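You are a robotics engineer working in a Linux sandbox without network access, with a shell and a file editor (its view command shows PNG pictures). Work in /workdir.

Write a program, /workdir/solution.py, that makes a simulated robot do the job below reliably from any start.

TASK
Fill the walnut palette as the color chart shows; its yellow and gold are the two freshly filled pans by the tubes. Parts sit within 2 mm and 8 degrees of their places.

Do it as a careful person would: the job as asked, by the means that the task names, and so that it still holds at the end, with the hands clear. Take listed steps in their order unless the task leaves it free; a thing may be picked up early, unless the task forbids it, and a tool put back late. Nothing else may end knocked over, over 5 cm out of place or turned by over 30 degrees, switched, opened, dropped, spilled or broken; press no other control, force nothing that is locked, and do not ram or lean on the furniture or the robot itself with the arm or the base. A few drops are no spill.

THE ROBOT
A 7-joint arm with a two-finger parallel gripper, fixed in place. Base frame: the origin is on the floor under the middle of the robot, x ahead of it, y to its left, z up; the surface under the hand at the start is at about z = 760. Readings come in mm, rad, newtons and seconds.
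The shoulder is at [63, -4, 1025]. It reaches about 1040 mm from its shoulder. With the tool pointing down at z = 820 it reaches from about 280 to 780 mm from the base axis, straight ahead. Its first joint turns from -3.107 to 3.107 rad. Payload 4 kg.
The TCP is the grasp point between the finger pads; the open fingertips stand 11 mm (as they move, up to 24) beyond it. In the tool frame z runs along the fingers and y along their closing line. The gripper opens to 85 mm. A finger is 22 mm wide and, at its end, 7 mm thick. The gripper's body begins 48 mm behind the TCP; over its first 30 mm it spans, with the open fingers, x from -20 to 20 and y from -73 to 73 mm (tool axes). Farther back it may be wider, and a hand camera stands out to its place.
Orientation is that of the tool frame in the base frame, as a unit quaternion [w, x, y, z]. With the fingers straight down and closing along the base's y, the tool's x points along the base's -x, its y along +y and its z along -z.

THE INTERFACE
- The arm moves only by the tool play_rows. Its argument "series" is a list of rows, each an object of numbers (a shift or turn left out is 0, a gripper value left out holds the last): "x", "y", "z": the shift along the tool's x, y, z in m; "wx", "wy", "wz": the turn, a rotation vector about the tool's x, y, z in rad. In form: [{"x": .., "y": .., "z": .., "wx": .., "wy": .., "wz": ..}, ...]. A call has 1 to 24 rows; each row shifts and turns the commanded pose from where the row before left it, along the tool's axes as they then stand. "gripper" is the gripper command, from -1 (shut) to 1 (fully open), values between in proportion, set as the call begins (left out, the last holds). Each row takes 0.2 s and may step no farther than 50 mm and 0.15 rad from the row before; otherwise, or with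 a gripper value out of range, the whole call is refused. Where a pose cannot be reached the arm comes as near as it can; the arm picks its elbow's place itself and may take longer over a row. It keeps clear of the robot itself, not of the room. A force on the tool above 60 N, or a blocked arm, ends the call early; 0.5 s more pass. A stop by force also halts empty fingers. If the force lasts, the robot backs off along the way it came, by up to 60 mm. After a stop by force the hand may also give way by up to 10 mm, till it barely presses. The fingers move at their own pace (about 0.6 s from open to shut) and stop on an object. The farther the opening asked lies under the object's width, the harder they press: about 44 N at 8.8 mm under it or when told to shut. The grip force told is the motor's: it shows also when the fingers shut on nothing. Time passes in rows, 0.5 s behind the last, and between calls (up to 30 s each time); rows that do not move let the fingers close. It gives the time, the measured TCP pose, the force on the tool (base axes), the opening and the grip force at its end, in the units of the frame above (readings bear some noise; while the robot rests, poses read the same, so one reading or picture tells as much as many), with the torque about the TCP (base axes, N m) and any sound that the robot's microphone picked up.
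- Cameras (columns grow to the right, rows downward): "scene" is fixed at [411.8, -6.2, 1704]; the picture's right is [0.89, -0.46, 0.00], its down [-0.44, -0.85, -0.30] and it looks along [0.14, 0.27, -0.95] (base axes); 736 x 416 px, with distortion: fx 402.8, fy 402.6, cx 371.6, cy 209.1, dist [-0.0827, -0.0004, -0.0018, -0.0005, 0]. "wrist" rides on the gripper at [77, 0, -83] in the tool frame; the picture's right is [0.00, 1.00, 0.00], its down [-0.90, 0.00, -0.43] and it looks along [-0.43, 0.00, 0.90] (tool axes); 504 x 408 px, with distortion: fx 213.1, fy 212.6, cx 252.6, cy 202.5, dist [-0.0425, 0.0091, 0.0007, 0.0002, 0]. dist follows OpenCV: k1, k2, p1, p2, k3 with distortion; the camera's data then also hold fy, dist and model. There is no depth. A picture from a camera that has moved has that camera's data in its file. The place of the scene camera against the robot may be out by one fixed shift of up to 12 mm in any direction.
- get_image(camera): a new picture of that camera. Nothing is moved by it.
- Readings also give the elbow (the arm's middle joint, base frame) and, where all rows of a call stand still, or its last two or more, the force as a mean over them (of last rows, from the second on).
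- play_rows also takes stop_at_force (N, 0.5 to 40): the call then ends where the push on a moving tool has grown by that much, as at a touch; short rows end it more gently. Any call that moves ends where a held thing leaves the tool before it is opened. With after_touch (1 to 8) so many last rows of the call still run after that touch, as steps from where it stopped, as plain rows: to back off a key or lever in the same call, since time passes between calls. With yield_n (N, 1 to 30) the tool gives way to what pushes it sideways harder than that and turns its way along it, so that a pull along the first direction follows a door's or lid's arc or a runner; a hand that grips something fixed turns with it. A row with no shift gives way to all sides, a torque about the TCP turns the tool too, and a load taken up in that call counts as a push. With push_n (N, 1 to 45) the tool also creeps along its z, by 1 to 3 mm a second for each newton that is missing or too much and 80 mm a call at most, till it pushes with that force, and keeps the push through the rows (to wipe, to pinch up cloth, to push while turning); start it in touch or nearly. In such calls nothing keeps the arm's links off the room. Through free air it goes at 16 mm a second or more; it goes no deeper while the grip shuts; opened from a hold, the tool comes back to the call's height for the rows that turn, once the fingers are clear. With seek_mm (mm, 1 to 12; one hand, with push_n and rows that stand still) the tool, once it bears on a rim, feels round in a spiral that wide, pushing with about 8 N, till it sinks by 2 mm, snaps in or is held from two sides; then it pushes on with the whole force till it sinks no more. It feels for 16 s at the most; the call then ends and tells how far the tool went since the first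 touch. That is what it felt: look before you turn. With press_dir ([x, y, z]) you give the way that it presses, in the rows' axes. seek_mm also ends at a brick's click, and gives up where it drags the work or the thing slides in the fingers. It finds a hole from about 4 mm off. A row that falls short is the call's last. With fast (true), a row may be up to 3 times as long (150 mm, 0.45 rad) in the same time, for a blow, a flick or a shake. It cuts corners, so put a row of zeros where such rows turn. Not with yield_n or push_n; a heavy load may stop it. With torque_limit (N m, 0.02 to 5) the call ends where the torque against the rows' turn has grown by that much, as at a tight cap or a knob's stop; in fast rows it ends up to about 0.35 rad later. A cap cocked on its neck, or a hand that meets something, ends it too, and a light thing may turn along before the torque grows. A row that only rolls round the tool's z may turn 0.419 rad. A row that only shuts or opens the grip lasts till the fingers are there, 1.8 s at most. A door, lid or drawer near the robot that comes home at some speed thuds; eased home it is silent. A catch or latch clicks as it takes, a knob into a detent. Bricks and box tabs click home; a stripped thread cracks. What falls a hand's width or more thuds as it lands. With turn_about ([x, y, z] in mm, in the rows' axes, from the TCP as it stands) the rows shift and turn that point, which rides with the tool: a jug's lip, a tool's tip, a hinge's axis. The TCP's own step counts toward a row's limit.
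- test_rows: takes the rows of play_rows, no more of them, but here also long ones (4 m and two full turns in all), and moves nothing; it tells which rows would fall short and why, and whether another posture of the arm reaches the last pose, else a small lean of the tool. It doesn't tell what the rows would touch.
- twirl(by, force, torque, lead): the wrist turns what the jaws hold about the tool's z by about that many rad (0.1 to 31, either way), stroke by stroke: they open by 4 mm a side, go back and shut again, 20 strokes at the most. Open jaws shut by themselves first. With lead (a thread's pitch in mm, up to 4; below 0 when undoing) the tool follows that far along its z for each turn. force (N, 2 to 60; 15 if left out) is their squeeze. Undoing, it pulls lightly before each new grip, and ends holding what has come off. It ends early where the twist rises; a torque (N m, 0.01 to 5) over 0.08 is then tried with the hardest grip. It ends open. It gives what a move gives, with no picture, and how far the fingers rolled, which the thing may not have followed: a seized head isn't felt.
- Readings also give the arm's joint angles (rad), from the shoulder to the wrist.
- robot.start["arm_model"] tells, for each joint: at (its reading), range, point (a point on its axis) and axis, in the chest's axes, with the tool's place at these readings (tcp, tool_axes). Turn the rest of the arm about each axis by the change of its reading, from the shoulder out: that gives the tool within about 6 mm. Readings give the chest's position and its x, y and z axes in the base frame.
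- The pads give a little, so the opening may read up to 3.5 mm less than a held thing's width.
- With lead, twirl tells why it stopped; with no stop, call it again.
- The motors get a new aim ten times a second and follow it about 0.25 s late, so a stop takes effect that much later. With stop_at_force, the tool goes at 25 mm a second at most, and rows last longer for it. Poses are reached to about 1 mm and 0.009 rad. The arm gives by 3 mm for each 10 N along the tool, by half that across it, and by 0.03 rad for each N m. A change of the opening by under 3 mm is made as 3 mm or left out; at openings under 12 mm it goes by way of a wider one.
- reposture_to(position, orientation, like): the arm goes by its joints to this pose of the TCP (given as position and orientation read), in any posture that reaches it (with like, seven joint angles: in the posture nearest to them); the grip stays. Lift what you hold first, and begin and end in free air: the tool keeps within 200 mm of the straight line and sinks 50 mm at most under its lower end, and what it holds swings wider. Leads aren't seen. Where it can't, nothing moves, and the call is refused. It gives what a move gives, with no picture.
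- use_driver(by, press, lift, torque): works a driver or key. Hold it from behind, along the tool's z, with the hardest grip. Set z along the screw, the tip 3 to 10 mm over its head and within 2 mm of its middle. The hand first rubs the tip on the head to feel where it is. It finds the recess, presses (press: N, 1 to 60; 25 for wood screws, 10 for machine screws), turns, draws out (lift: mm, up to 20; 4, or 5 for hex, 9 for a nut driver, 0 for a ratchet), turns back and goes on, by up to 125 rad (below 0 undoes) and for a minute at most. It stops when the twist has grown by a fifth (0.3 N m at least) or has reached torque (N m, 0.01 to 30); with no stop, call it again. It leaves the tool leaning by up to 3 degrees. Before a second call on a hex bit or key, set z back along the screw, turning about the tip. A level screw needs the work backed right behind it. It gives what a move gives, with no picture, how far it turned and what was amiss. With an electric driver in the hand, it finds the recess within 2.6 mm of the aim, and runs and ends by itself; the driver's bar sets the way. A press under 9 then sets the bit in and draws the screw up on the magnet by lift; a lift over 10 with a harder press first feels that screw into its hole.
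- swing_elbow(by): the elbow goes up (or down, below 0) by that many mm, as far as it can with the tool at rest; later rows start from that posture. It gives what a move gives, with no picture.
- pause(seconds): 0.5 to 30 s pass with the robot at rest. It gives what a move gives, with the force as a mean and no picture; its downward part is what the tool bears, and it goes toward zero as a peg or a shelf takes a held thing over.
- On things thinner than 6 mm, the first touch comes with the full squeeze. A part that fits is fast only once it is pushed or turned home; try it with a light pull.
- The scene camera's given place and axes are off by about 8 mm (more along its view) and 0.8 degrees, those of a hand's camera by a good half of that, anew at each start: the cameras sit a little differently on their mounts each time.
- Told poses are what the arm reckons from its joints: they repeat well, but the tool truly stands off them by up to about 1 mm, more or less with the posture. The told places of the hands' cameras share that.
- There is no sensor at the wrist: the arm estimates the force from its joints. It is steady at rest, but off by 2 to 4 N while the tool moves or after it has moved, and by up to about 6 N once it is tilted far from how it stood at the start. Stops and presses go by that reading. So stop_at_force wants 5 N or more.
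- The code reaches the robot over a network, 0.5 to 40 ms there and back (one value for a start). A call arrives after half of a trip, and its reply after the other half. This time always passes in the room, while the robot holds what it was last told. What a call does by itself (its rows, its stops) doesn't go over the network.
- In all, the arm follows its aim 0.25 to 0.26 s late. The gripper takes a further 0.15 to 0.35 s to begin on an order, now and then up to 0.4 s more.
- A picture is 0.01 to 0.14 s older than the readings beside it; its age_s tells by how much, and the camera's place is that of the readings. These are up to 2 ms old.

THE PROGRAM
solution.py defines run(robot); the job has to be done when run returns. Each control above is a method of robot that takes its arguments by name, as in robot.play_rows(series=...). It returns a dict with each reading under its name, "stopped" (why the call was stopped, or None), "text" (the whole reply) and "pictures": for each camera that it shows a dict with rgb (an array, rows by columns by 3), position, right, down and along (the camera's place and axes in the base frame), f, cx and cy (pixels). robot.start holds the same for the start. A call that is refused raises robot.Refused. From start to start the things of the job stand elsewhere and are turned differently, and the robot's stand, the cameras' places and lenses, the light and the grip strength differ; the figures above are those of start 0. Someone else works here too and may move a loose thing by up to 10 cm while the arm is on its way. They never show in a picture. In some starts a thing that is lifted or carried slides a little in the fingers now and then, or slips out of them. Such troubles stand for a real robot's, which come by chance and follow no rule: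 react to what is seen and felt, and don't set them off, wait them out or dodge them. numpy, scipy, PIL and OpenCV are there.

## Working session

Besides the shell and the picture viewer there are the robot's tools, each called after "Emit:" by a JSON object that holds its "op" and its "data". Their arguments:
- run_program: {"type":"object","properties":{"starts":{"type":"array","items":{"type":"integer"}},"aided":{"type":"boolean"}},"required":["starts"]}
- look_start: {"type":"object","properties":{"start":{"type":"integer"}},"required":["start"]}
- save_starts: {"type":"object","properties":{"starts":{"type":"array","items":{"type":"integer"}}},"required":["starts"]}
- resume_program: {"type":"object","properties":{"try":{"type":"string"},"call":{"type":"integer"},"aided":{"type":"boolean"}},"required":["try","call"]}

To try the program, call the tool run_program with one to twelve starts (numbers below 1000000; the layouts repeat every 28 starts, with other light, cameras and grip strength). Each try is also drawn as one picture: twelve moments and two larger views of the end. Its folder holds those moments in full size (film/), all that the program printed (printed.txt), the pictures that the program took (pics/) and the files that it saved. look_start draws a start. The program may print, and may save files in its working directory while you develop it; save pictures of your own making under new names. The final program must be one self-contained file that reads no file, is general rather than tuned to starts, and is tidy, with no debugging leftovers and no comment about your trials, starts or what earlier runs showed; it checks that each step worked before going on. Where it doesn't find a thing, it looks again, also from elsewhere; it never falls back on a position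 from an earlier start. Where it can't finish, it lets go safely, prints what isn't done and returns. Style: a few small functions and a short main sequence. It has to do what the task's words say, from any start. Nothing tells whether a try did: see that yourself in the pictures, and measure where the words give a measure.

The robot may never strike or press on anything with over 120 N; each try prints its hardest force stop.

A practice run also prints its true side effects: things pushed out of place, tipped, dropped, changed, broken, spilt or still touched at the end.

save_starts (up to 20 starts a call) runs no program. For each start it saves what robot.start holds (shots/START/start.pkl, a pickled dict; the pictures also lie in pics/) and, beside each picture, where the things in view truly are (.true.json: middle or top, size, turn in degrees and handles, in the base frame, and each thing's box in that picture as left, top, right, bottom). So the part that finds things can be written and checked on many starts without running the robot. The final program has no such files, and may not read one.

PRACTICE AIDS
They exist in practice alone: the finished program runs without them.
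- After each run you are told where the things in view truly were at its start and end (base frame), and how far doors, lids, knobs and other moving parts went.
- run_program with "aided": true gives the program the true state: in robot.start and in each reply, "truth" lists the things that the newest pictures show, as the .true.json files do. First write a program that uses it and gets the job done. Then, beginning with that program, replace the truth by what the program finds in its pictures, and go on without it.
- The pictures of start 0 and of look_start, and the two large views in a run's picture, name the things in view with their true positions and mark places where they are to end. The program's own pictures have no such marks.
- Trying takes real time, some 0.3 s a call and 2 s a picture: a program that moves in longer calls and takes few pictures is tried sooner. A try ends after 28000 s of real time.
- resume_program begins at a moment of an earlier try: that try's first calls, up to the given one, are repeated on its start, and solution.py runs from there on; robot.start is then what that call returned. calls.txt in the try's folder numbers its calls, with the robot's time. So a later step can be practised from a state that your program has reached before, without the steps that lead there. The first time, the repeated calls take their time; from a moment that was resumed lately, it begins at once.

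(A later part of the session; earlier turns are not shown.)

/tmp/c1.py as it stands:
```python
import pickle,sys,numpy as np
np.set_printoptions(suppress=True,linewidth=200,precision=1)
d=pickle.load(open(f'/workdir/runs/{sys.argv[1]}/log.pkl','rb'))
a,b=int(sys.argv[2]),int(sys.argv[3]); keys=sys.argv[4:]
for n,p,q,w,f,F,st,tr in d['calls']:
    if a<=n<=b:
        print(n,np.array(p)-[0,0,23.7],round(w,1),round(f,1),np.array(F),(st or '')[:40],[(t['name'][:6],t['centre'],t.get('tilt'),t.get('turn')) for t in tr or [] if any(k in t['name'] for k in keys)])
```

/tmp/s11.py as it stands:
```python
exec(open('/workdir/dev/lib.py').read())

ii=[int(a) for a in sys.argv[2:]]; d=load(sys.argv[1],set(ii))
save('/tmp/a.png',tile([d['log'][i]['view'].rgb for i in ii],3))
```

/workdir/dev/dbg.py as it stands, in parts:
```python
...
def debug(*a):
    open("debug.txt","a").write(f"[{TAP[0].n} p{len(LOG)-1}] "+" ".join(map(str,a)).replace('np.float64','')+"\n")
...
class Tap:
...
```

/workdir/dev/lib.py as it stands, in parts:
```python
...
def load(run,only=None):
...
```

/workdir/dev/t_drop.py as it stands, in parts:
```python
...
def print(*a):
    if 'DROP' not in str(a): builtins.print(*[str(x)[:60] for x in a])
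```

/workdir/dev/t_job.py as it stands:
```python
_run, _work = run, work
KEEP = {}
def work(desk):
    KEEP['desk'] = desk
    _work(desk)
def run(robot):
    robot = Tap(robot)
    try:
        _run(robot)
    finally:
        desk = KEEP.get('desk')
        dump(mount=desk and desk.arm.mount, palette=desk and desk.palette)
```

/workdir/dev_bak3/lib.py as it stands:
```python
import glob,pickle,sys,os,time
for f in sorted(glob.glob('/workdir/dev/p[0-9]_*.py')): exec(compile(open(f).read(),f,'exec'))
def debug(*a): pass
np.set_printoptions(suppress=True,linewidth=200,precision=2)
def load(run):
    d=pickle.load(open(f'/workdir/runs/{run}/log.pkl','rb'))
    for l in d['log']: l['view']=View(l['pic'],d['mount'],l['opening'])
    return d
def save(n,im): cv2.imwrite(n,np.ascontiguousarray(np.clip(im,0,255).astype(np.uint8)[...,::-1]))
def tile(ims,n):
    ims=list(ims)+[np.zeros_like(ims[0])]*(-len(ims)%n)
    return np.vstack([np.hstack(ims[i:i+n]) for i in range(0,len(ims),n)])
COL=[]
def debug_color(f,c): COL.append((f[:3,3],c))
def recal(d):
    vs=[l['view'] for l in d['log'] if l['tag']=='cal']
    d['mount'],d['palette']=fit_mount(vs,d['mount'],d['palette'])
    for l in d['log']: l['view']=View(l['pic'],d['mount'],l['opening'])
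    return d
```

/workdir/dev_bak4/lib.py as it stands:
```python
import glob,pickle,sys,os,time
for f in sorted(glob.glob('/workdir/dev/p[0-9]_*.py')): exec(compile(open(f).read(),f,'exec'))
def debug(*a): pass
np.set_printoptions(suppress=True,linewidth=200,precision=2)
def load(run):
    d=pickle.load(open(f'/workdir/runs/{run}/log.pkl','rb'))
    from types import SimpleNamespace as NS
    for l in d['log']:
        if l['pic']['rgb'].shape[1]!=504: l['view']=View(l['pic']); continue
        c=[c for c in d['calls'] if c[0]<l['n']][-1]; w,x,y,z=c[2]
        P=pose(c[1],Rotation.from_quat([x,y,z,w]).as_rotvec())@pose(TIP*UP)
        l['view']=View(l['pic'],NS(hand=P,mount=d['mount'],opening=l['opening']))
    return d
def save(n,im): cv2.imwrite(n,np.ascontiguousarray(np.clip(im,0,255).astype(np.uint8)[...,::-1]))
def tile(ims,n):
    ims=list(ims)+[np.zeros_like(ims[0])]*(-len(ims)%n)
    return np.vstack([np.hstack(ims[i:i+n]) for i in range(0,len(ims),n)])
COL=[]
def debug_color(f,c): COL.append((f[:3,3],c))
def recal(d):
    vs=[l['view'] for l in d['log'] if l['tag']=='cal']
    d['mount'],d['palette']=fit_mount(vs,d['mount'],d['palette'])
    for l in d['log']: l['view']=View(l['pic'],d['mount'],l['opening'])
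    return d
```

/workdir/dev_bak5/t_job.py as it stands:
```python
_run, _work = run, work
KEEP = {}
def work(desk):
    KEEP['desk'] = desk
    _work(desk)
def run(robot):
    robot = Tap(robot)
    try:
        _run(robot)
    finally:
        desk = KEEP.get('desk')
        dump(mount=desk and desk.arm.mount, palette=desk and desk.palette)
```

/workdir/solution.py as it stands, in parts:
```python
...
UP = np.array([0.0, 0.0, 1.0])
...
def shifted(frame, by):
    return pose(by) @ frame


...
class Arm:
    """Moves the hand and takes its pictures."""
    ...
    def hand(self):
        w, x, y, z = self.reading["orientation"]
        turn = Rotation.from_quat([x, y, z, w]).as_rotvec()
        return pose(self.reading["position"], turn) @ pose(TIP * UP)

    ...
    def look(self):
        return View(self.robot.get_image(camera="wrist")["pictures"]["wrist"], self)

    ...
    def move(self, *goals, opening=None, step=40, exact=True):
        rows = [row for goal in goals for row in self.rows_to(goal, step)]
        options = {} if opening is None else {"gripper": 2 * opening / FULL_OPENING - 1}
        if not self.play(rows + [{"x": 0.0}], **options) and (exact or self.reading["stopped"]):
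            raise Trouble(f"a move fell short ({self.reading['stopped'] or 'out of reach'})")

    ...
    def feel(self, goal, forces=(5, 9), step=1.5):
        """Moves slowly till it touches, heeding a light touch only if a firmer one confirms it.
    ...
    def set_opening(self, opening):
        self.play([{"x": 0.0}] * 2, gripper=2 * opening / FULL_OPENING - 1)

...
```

```bash
cd /workdir; sed -n 186,206p runs/045_start4004/debug.txt | cut -c1-170; python3 /tmp/c1.py 045_start4004 463 488 aryl quin; python3 /tmp/s11.py 045_start4004 98 101 102 103 119 120
```

```text
[449 p94] seated dish [0.5 0.1 0. ] 1.0 40
[452 p95] sight gold ('gold', (1.3), array([-3.,  1.]))
[454 p96] measure gold [515.1 465.4 771.5] 1.8 1.0 2
[454 p96] grip gold 3.1 [-0.   0.  -4.3] True 3 0
[459 p96] held [ 0.1 -0.1 -4. ] 19.2
[462 p97] follow [519.5 308.2] -45.03 0.97
[462 p97] drift gold 0.21 0.5 6 true [[-0.0, -0.1, -0.4, 0]]
[465 p97] insert gold [-0.5 -0.   0.6] 0.3 [ 0. -1. -1.]
[470 p98] follow [519.6 308.4] -44.88 0.9
[470 p98] seated gold [-0.2  0.1  0. ] 1.0 24
[472 p99] sight yellow ('yellow', (0.7), array([-2.,  3.]))
[474 p100] measure yellow [545.2 505.4 771.3] 5.3 1.0 2
[474 p100] grip yellow 0.0 [ 0.  -0.  -4.3] True 1 0
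[479 p100] held [ 0.3  0.1 -3.8] 19.2
[482 p101] follow [519.7 308.2] -44.9 0.95
[482 p101] drift yellow 0.09 0.0 6 true [[0.3, -0.2, -0.1, 0]]
[485 p101] insert yellow [-0.5 -0.1  0.7] 0.2 [ 1. -0. -0.]
[486 p101]   MOVED quinacridone gold half pan [491. 391. 782.] [541. 322. 790.] 87
[490 p102] follow [519.5 308.3] -45.07 0.82
[490 p102] seated yellow [-1. -0.  0.] 1.0 24
[492 p103] follow [519.6 308.4] -44.95 0.92
463 [490.4 390.7 795.2] 19.2 21.7 [ 0.5 -1.3 -1.8]  [('arylid', [545.0, 505.0, 765.0], 0, None), ('quinac', [491.0, 391.0, 794.0], 0, None)]
464 [490.5 390.8 791.4] 19.2 21.9 [ 0.6 -1.9 -1.7]  [('arylid', [545.0, 505.0, 765.0], 0, None), ('quinac', [491.0, 391.0, 790.0], 0, None)]
465 [490.9 391.  784. ] 19.2 21.7 [ 0.2 -1.4 -0.9]  [('arylid', [545.0, 505.0, 765.0], 0, None), ('quinac', [491.0, 391.0, 783.0], 0, None)]
466 [490.8 390.9 784. ] 22.4 0.0 [ 0.  -1.5 -1.2]  [('arylid', [545.0, 505.0, 765.0], 0, None), ('quinac', [491.0, 391.0, 782.0], 0, None)]
467 [490.9 390.9 784. ] 26.8 0.1 [ 0.  -1.5 -1.2]  [('arylid', [545.0, 505.0, 765.0], 0, None), ('quinac', [491.0, 391.0, 782.0], 0, None)]
468 [489.9 391.  802.4] 26.8 0.1 [ 0.1 -0.3 -1.8]  [('arylid', [545.0, 505.0, 765.0], 0, None), ('quinac', [491.0, 391.0, 782.0], 0, None)]
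469 [490.3 391.5 803.3] 85.2 0.0 [ 0.1 -0.4 -2.3]  [('arylid', [545.0, 505.0, 765.0], 0, None), ('quinac', [491.0, 391.0, 782.0], 0, None)]
471 [498.4 488.7 806.7] 58.0 0.1 [ 1.  -0.8 -1.2]  [('arylid', [545.0, 505.0, 765.0], 0, None), ('quinac', [491.0, 391.0, 782.0], 0, None)]
473 [545.2 504.8 803.2] 58.0 0.0 [ 0.6 -1.3 -1. ]  [('arylid', [545.0, 505.0, 765.0], 0, None), ('quinac', [491.0, 391.0, 782.0], 0, None)]
475 [545.4 505.3 802.3] 26.0 0.1 [ 0.8 -0.8  0.1]  [('arylid', [545.0, 505.0, 765.0], 0, None), ('quinac', [491.0, 391.0, 782.0], 0, None)]
476 [544.9 506.  780.2] 26.0 0.0 [ 1.6 -0.9 -0.4]  [('arylid', [545.0, 505.0, 765.0], 0, None), ('quinac', [491.0, 391.0, 782.0], 0, None)]
477 [545.5 505.4 773.6] 26.0 0.1 [ 1.9 -0.3 -0.5]  [('arylid', [545.0, 505.0, 765.0], 0, None), ('quinac', [491.0, 391.0, 782.0], 0, None)]
478 [544.9 505.5 766.9] 26.0 0.0 [ 0.3 -0.7 -0.9]  [('arylid', [545.0, 505.0, 765.0], 0, None), ('quinac', [491.0, 391.0, 782.0], 0, None)]
479 [544.9 505.5 766.9] 19.2 24.8 [ 0.2 -0.7 -0.8]  [('arylid', [545.0, 505.0, 765.0], 0, None), ('quinac', [491.0, 391.0, 782.0], 0, None)]
480 [544.9 505.8 804.6] 19.2 24.7 [ 0.8  1.  -1.6]  [('arylid', [546.0, 506.0, 803.0], 0, None), ('quinac', [491.0, 391.0, 782.0], 0, None)]
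481 [473.7 406.7 804.3] 19.2 24.6 [ 1.1 -0.3 -0.8]  [('arylid', [474.0, 406.0, 803.0], 0, None), ('quinac', [491.0, 391.0, 782.0], 0, None)]
483 [474.9 406.3 795.7] 19.2 25.0 [ 0.4 -1.1 -1.3]  [('arylid', [475.0, 406.0, 794.0], 0, None), ('quinac', [491.0, 391.0, 782.0], 0, None)]
484 [474.8 406.4 791.8] 19.2 25.0 [-0.5 -1.7 -1.2]  [('arylid', [475.0, 406.0, 790.0], 0, None), ('quinac', [491.0, 391.0, 782.0], 0, None)]
485 [475.3 406.6 784.1] 19.2 24.8 [ 1.2 -0.3 -0.4]  [('arylid', [476.0, 406.0, 783.0], 0, None), ('quinac', [491.0, 391.0, 782.0], 0, None)]
486 [475.2 406.5 784.4] 22.4 0.1 [ 1.  -0.5 -1. ]  [('arylid', [475.0, 407.0, 782.0], 0, None), ('quinac', [541.0, 322.0, 790.0], 87, None)]
487 [475.3 406.6 784.4] 26.4 0.0 [ 1.  -0.4 -1.1]  [('arylid', [475.0, 407.0, 782.0], 0, None), ('quinac', [541.0, 322.0, 790.0], 87, None)]
488 [475.2 406.6 803.3] 26.4 0.1 [ 1.1  0.2 -0.2]  [('arylid', [475.0, 407.0, 782.0], 0, None), ('quinac', [541.0, 322.0, 790.0], 87, None)]
```

View /tmp/a.png

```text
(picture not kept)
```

```bash
cd /workdir; ls runs | tail -3; cmp <(cat dev/p[0-9]_*.py dev/dbg.py dev/t_job.py) solution.py && echo "solution.py = dev build"; python3 - <<'E'
import re,glob
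n=0;hits=[]
for f in sorted(glob.glob('/workdir/runs/0[234]*_start*/debug.txt')):
    r=f.split('/')[-2]
    if int(r[:3])<24: continue
    t=open(f).read()
    if 'insert yellow' not in t or 'insert gold' not in t: continue
    n+=1
    L=t.splitlines()
    for i,l in enumerate(L):
        m=re.search(r'MOVED (aryl|quin).*?\[(.*?)\] \[(.*?)\]',l)
        if m and abs(float(m[2].split()[2])-782)<1.5:
            prev=[x for x in L[:i] if re.search('insert|DROP|touched|held',x)][-1]
            hits.append((r,l[:110],prev[:70]))
print(n)
for h in hits: print(h)
print('---- final insert rows for wet pans')
for f in sorted(glob.glob('/workdir/runs/045_start*/debug.txt')):
    print(f.split('/')[-2],re.findall(r'(?:measure|insert) (?:yellow|gold) \[[^\]]*\] \S+',open(f).read()))
E
```

```text
045_start4013
045_start4014
045_start4015
solution.py = dev build
55
('030_start52', '[467 p98]   MOVED arylide yellow deep half pan [511. 372. 782.] [505. 383. 787.] 0', '[466 p98] insert gold [-0.2 -0.3 -0.2] 1.1 [-0. -1.  1.]')
('045_start4004', '[486 p101]   MOVED quinacridone gold half pan [491. 391. 782.] [541. 322. 790.] 87', '[485 p101] insert yellow [-0.5 -0.1  0.7] 0.2 [ 1. -0. -0.]')
---- final insert rows for wet pans
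045_start4004 ['measure gold [515.1 465.4 771.5] 1.8', 'insert gold [-0.5 -0.   0.6] 0.3', 'measure yellow [545.2 505.4 771.3] 5.3', 'insert yellow [-0.5 -0.1  0.7] 0.2', 'measure gold [632.4 148.8 777.3] 2.9', 'insert gold [-0.1 -0.2  0.2] 0.7']
045_start4005 ['measure yellow [473.8 542.8 770.3] 5.8', 'insert yellow [ 0.1  0.2 -0.5] 1.4', 'measure gold [581.7 422.5 770.5] 1.0', 'measure gold [581.7 422.6 770.5] 0.4', 'insert gold [-0.4  0.7  0.2] 0.7']
045_start4006 ['measure yellow [485.6 370.7 769.9] 4.7', 'insert yellow [ 0.1 -0.  -0.3] 1.2', 'measure gold [592.4 324.  770.2] 2.6', 'measure gold [373.4 293.5 776.4] 1.4', 'insert gold [-0.3  0.3  0.1] 0.8']
045_start4007 ['measure yellow [452.6 497.8 770.8] 6.2', 'insert yellow [-0.2  0.2  0.4] 0.5', 'measure gold [501.2 424.1 770. ] 1.7', 'insert gold [ 0.6 -0.2 -0.2] 1.1']
045_start4008 ['measure yellow [571.8 477.6 771. ] 4.4', 'insert yellow [ 0.1  0.3 -0.2] 1.1', 'measure gold [658.5 405.5 770.1] 3.9', 'insert gold [ 0.3 -0.1  0. ] 0.9']
045_start4009 ['measure gold [572.6 397.6 770.6] 2.1', 'insert gold [ 0.2 -0.5 -0. ] 0.9', 'measure yellow [589.  452.  770.3] 5.8', 'insert yellow [ 0.1  0.  -0.2] 1.1']
045_start4010 ['measure yellow [596.2  66.2 770.9] 6.6', 'insert yellow [-0.  -0.3  0.4] 0.5', 'measure gold [597.9   9.5 771.3] 0.9', 'measure gold [419.5 141.8 776.2] 2.7', 'insert gold [-0.1  0.4  0.4] 0.5']
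045_start4011 ['measure yellow [576.1 -66.6 770.5] 3.7', 'insert yellow [0.2 0.1 0.8] 0.1', 'measure gold [ 533.5 -145.2  770.9] 1.1', 'measure gold [ 533.4 -145.1  770.5] 1.5', 'insert gold [ 0.1 -0.3 -0.1] 1.0']
045_start4012 ['measure gold [547.4 477.7 770.2] 2.6', 'insert gold [-0.2  0.1  0.3] 0.6', 'measure yellow [582.9 405.6 770.9] 2.5', 'insert yellow [-0.2 -0.3 -0.1] 1.0']
045_start4013 ['measure gold [353.5 503.5 769.8] 4.5', 'measure gold [353.7 503.6 770.5] 3.8', 'insert gold [-0.6  0.3  0.1] 0.8', 'measure yellow [454.7 385.  773.1] 1.9', 'measure yellow [448.7 377.3 772.4] 2.6', 'insert yellow [-0.4  0.4 -0.3] 1.2']
045_start4014 ['measure yellow [585.8  24.7 771.2] 6.2', 'insert yellow [-0.9  0.2  0.5] 0.4', 'measure gold [569.9 -17.4 771.6] 1.0', 'insert gold [-0.2 -0.1 -0.4] 1.3']
045_start4015 ['measure yellow [453.2 373.1 770.4] 3.1', 'insert yellow [ 0.   0.  -0.2] 1.1', 'measure gold [524.5 306.2 770.5] 0.6', 'measure gold [524.4 306.1 770.3] 1.9', 'insert gold [ 0.4  0.2 -0.1] 1.0']
```

```bash
cd /workdir; cat > dev/t_jolt.py <<'E'

def run(robot):
    robot = Tap(robot)
    arm = Arm.__new__(Arm); arm.robot, arm.reading = robot, robot.start; arm.aim = arm.hand
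    rng = np.random.default_rng(SEED)
    def tr(key): 
        t = [t for t in arm.reading.get('truth') or [] if key in t['name']]
        return np.r_[t[0]['centre'], t[0].get('turn', t[0].get('turned', 0)) or 0] if t else None
    base = arm.hand.copy(); base[:3, 3] = (475.2, 406.6, 783.3)
    arm.look(); arm.feel(shifted(base, -0.3 * UP)); z0 = None; out = []
    for k in range(CYCLES):
        before = tr('quin'); h = None if z0 is None else round(arm.hand[2, 3] - z0, 1)
        f = round(arm.reading['wrist_force'][2])
        arm.set_opening(22.4)
        after = tr('quin')
        moved = None if before is None or after is None else abs(after - before).max()
        out.append((h, f, moved))
        if moved is None or abs(after[2] - 782) > 1 or np.linalg.norm(after[:2] - (491, 391)) > 3:
            print('JUMP at', k, h, before, after); break
        arm.move(base, step=2); arm.set_opening(9); z0 = arm.hand[2, 3]
        off = np.r_[rng.uniform(-0.4, 0.4, 2), 0]
        arm.move(shifted(arm.hand, 4 * UP), step=5)
        goal = shifted(base, off); goal[2, 3] = z0 + HEIGHT
        arm.feel(goal)
    hs = [o[0] for o in out[1:]] or [0]
    print(len(out), 'cycles; height', np.percentile(hs, (5, 50, 95)), 'force', np.percentile([o[1] for o in out], (5, 50, 95)), 'stirred', [(o[0], float(o[2])) for o in out if o[2]][:30], tr('aryl'), arm.opening)
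E
python3 - <<'E'
import pickle
d=pickle.load(open('/workdir/runs/045_start4004/log.pkl','rb')); print(d['calls'][5][-1][0])
E
grep -n "^48[3-6]\b" runs/045_start4004/calls.txt | cut -c1-120; cd dev; (cat p[0-9]_*.py dbg.py t_jolt.py; echo "SEED, CYCLES, HEIGHT = 1, 150, 0.9") > ../solution.py
```

```text
{'name': 'arylide yellow deep half pan', 'centre': [545.0, 505.0, 765.0], 'size': [19.0, 16.0, 10.0], 'yaw': 105.0, 'tilt': 0, 'foot_top_z': [760.0, 770.0]}
483:483 661.1 s play_rows
484:484 662.0 s play_rows
485:485 663.6 s play_rows
486:486 664.5 s play_rows
```

Emit:
{"op": "resume_program", "data": {"try": "045_start4004", "call": 484, "aided": true}}

```text
start 4004: the program crashed; ended at 662 s after 1 calls; force stops 0; side effects: pan yellow is still touched; picture: runs/046_start4004/film.png
truly, at the start (base frame, mm): arylide yellow deep half pan middle [545.0, 505.0, 765.0], turned 105.0 degrees; quinacridone gold half pan middle [515.0, 466.0, 765.0], turned 61.0 degrees; scarlet half pan middle [700.0, 229.0, 769.0], turned -119.0 degrees; rose half pan middle [335.0, 410.0, 771.0], turned 125.0 degrees; violet half pan middle [742.0, 139.0, 771.0], turned 20.0 degrees; cobalt half pan middle [583.0, 141.0, 771.0], turned 5.0 degrees; olive half pan middle [360.0, 530.0, 771.0], turned 64.0 degrees; slate half pan middle [348.0, 323.0, 771.0], turned 146.0 degrees; lemon whole pan middle [689.0, 84.0, 771.0], turned -77.0 degrees; orange whole pan middle [398.0, 476.0, 771.0], turned 42.0 degrees; crimson whole pan middle [611.0, 173.0, 771.0], turned 48.0 degrees; prussian whole pan middle [307.0, 474.0, 771.0], turned 38.0 degrees; turquoise whole pan middle [596.0, 94.0, 771.0], turned 37.0 degrees; emerald whole pan middle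 [303.0, 352.0, 771.0], turned -37.0 degrees; chestnut whole pan middle [430.0, 444.0, 771.0], turned 36.0 degrees; black whole pan middle [643.0, 141.0, 771.0], turned 54.0 degrees
truly, at the end (base frame, mm): arylide yellow deep half pan middle [475.0, 406.0, 790.0], turned 45.0 degrees; quinacridone gold half pan middle [491.0, 391.0, 782.0], turned 44.0 degrees; scarlet half pan middle [506.0, 376.0, 782.0], turned -135.0 degrees; rose half pan middle [521.0, 360.0, 782.0], turned 45.0 degrees; violet half pan middle [538.0, 345.0, 782.0], turned 45.0 degrees; cobalt half pan middle [554.0, 329.0, 782.0], turned 45.0 degrees; olive half pan middle [569.0, 314.0, 782.0], turned -135.0 degrees; slate half pan middle [585.0, 298.0, 782.0], turned -135.0 degrees; lemon whole pan middle [447.0, 378.0, 782.0], turned -135.0 degrees; orange whole pan middle [463.0, 362.0, 782.0], turned -136.0 degrees; crimson whole pan middle [478.0, 347.0, 782.0], turned 45.0 degrees; prussian whole pan middle [494.0, 332.0, 782.0], turned -136.0 degrees; turquoise whole pan middle [510.0, 316.0, 782.0], turned 45.0 degrees; emerald whole pan middle [525.0, 300.0, 782.0], turned 45.0 degrees; chestnut whole pan middle [541.0, 285.0, 782.0], turned 44.0 degrees; black whole pan middle [556.0, 270.0, 782.0], turned -136.0 degrees
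Traceback (most recent call last):
  File "solution.py", line 1506, in run
    arm.look(); arm.feel(shifted(base, -0.3 * UP)); z0 = None; out = []
    ~~~~~~~~^^
  File "solution.py", line 253, in look
    return View(self.robot.get_image(camera="wrist")["pictures"]["wrist"], self)
  File "solution.py", line 186, in __init__
    self.hand, self.camera, self.opening = arm.hand, arm.hand @ arm.mount, arm.opening
                                                                ^^^^^^^^^
AttributeError: 'Arm' object has no attribute 'mount'
```

```bash
cd /workdir; ls; ls dev; wc -l dev/p[0-9]_*.py; cat dev/t_jolt.py; cat dev/final.py
```

```text
dev
dev_bak1
dev_bak2
dev_bak3
dev_bak4
dev_bak5
final_v1.py
pics
runs
shots
solution.py
start0
ba0.pkl
ba0.py
build.sh
build_drop.sh
cam.py
dbg.py
e1.py
e2.py
e3.py
final.py
lib.py
mv.py
p1_base.py
p2_palette.py
p3_parts.py
p4_job.py
p5_main.py
t_brush.py
t_drop.py
t_job.py
t_jolt.py
t_rep.py
t_res.py
t_survey.py
t_top.py
t_wet.py
t_wet2.py
t_wet3.py
  326 dev/p1_base.py
  255 dev/p2_palette.py
  260 dev/p3_parts.py
  563 dev/p4_job.py
   54 dev/p5_main.py
 1458 total

def run(robot):
    robot = Tap(robot)
    arm = Arm.__new__(Arm); arm.robot, arm.reading = robot, robot.start; arm.aim = arm.hand
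    rng = np.random.default_rng(SEED)
    def tr(key): 
        t = [t for t in arm.reading.get('truth') or [] if key in t['name']]
        return np.r_[t[0]['centre'], t[0].get('turn', t[0].get('turned', 0)) or 0] if t else None
    base = arm.hand.copy(); base[:3, 3] = (475.2, 406.6, 783.3)
    arm.look(); arm.feel(shifted(base, -0.3 * UP)); z0 = None; out = []
    for k in range(CYCLES):
        before = tr('quin'); h = None if z0 is None else round(arm.hand[2, 3] - z0, 1)
        f = round(arm.reading['wrist_force'][2])
        arm.set_opening(22.4)
        after = tr('quin')
        moved = None if before is None or after is None else abs(after - before).max()
        out.append((h, f, moved))
        if moved is None or abs(after[2] - 782) > 1 or np.linalg.norm(after[:2] - (491, 391)) > 3:
            print('JUMP at', k, h, before, after); break
        arm.move(base, step=2); arm.set_opening(9); z0 = arm.hand[2, 3]
        off = np.r_[rng.uniform(-0.4, 0.4, 2), 0]
        arm.move(shifted(arm.hand, 4 * UP), step=5)
        goal = shifted(base, off); goal[2, 3] = z0 + HEIGHT
        arm.feel(goal)
    hs = [o[0] for o in out[1:]] or [0]
    print(len(out), 'cycles; height', np.percentile(hs, (5, 50, 95)), 'force', np.percentile([o[1] for o in out], (5, 50, 95)), 'stirred', [(o[0], float(o[2])) for o in out if o[2]][:30], tr('aryl'), arm.opening)
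import glob,re,ast,collections
parts=[open(f).read().strip('\n') for f in sorted(glob.glob('/workdir/dev/p[0-9]_*.py'))]
src='\n\n\n'.join(parts)+'\n'
src=''.join(l for l in src.splitlines(True) if not re.match(r'\s*debug(_drift)?\(',l))
assert 'debug' not in src
t=ast.parse(src)
loads=collections.Counter(n.id for n in ast.walk(t) if isinstance(n,ast.Name) and isinstance(n.ctx,ast.Load))
attrs=collections.Counter(n.attr for n in ast.walk(t) if isinstance(n,ast.Attribute) and isinstance(n.ctx,ast.Load))
for n in ast.walk(t):
    if isinstance(n,(ast.FunctionDef,ast.ClassDef)) and not loads[n.name] and not attrs[n.name] and n.name not in('run','__init__'): print('unused',n.name)
    if isinstance(n,ast.FunctionDef):
        st={m.id for m in ast.walk(n) if isinstance(m,ast.Name) and isinstance(m.ctx,ast.Store)}|{a.arg for a in n.args.args}
        ld={m.id for m in ast.walk(n) if isinstance(m,ast.Name) and isinstance(m.ctx,ast.Load)}
        if st-ld-{'_'}: print('unused in',n.name,st-ld-{'_'})
for n in t.body:
    if isinstance(n,ast.Assign):
        for m in ast.walk(n.targets[0]):
            if isinstance(m,ast.Name) and not loads[m.id]: print('unused',m.id)
for i,l in enumerate(src.splitlines()):
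    if len(l)>100: print('long',i,l)
open('/workdir/solution.py','w').write(src); print(len(src.splitlines()),'lines')
```

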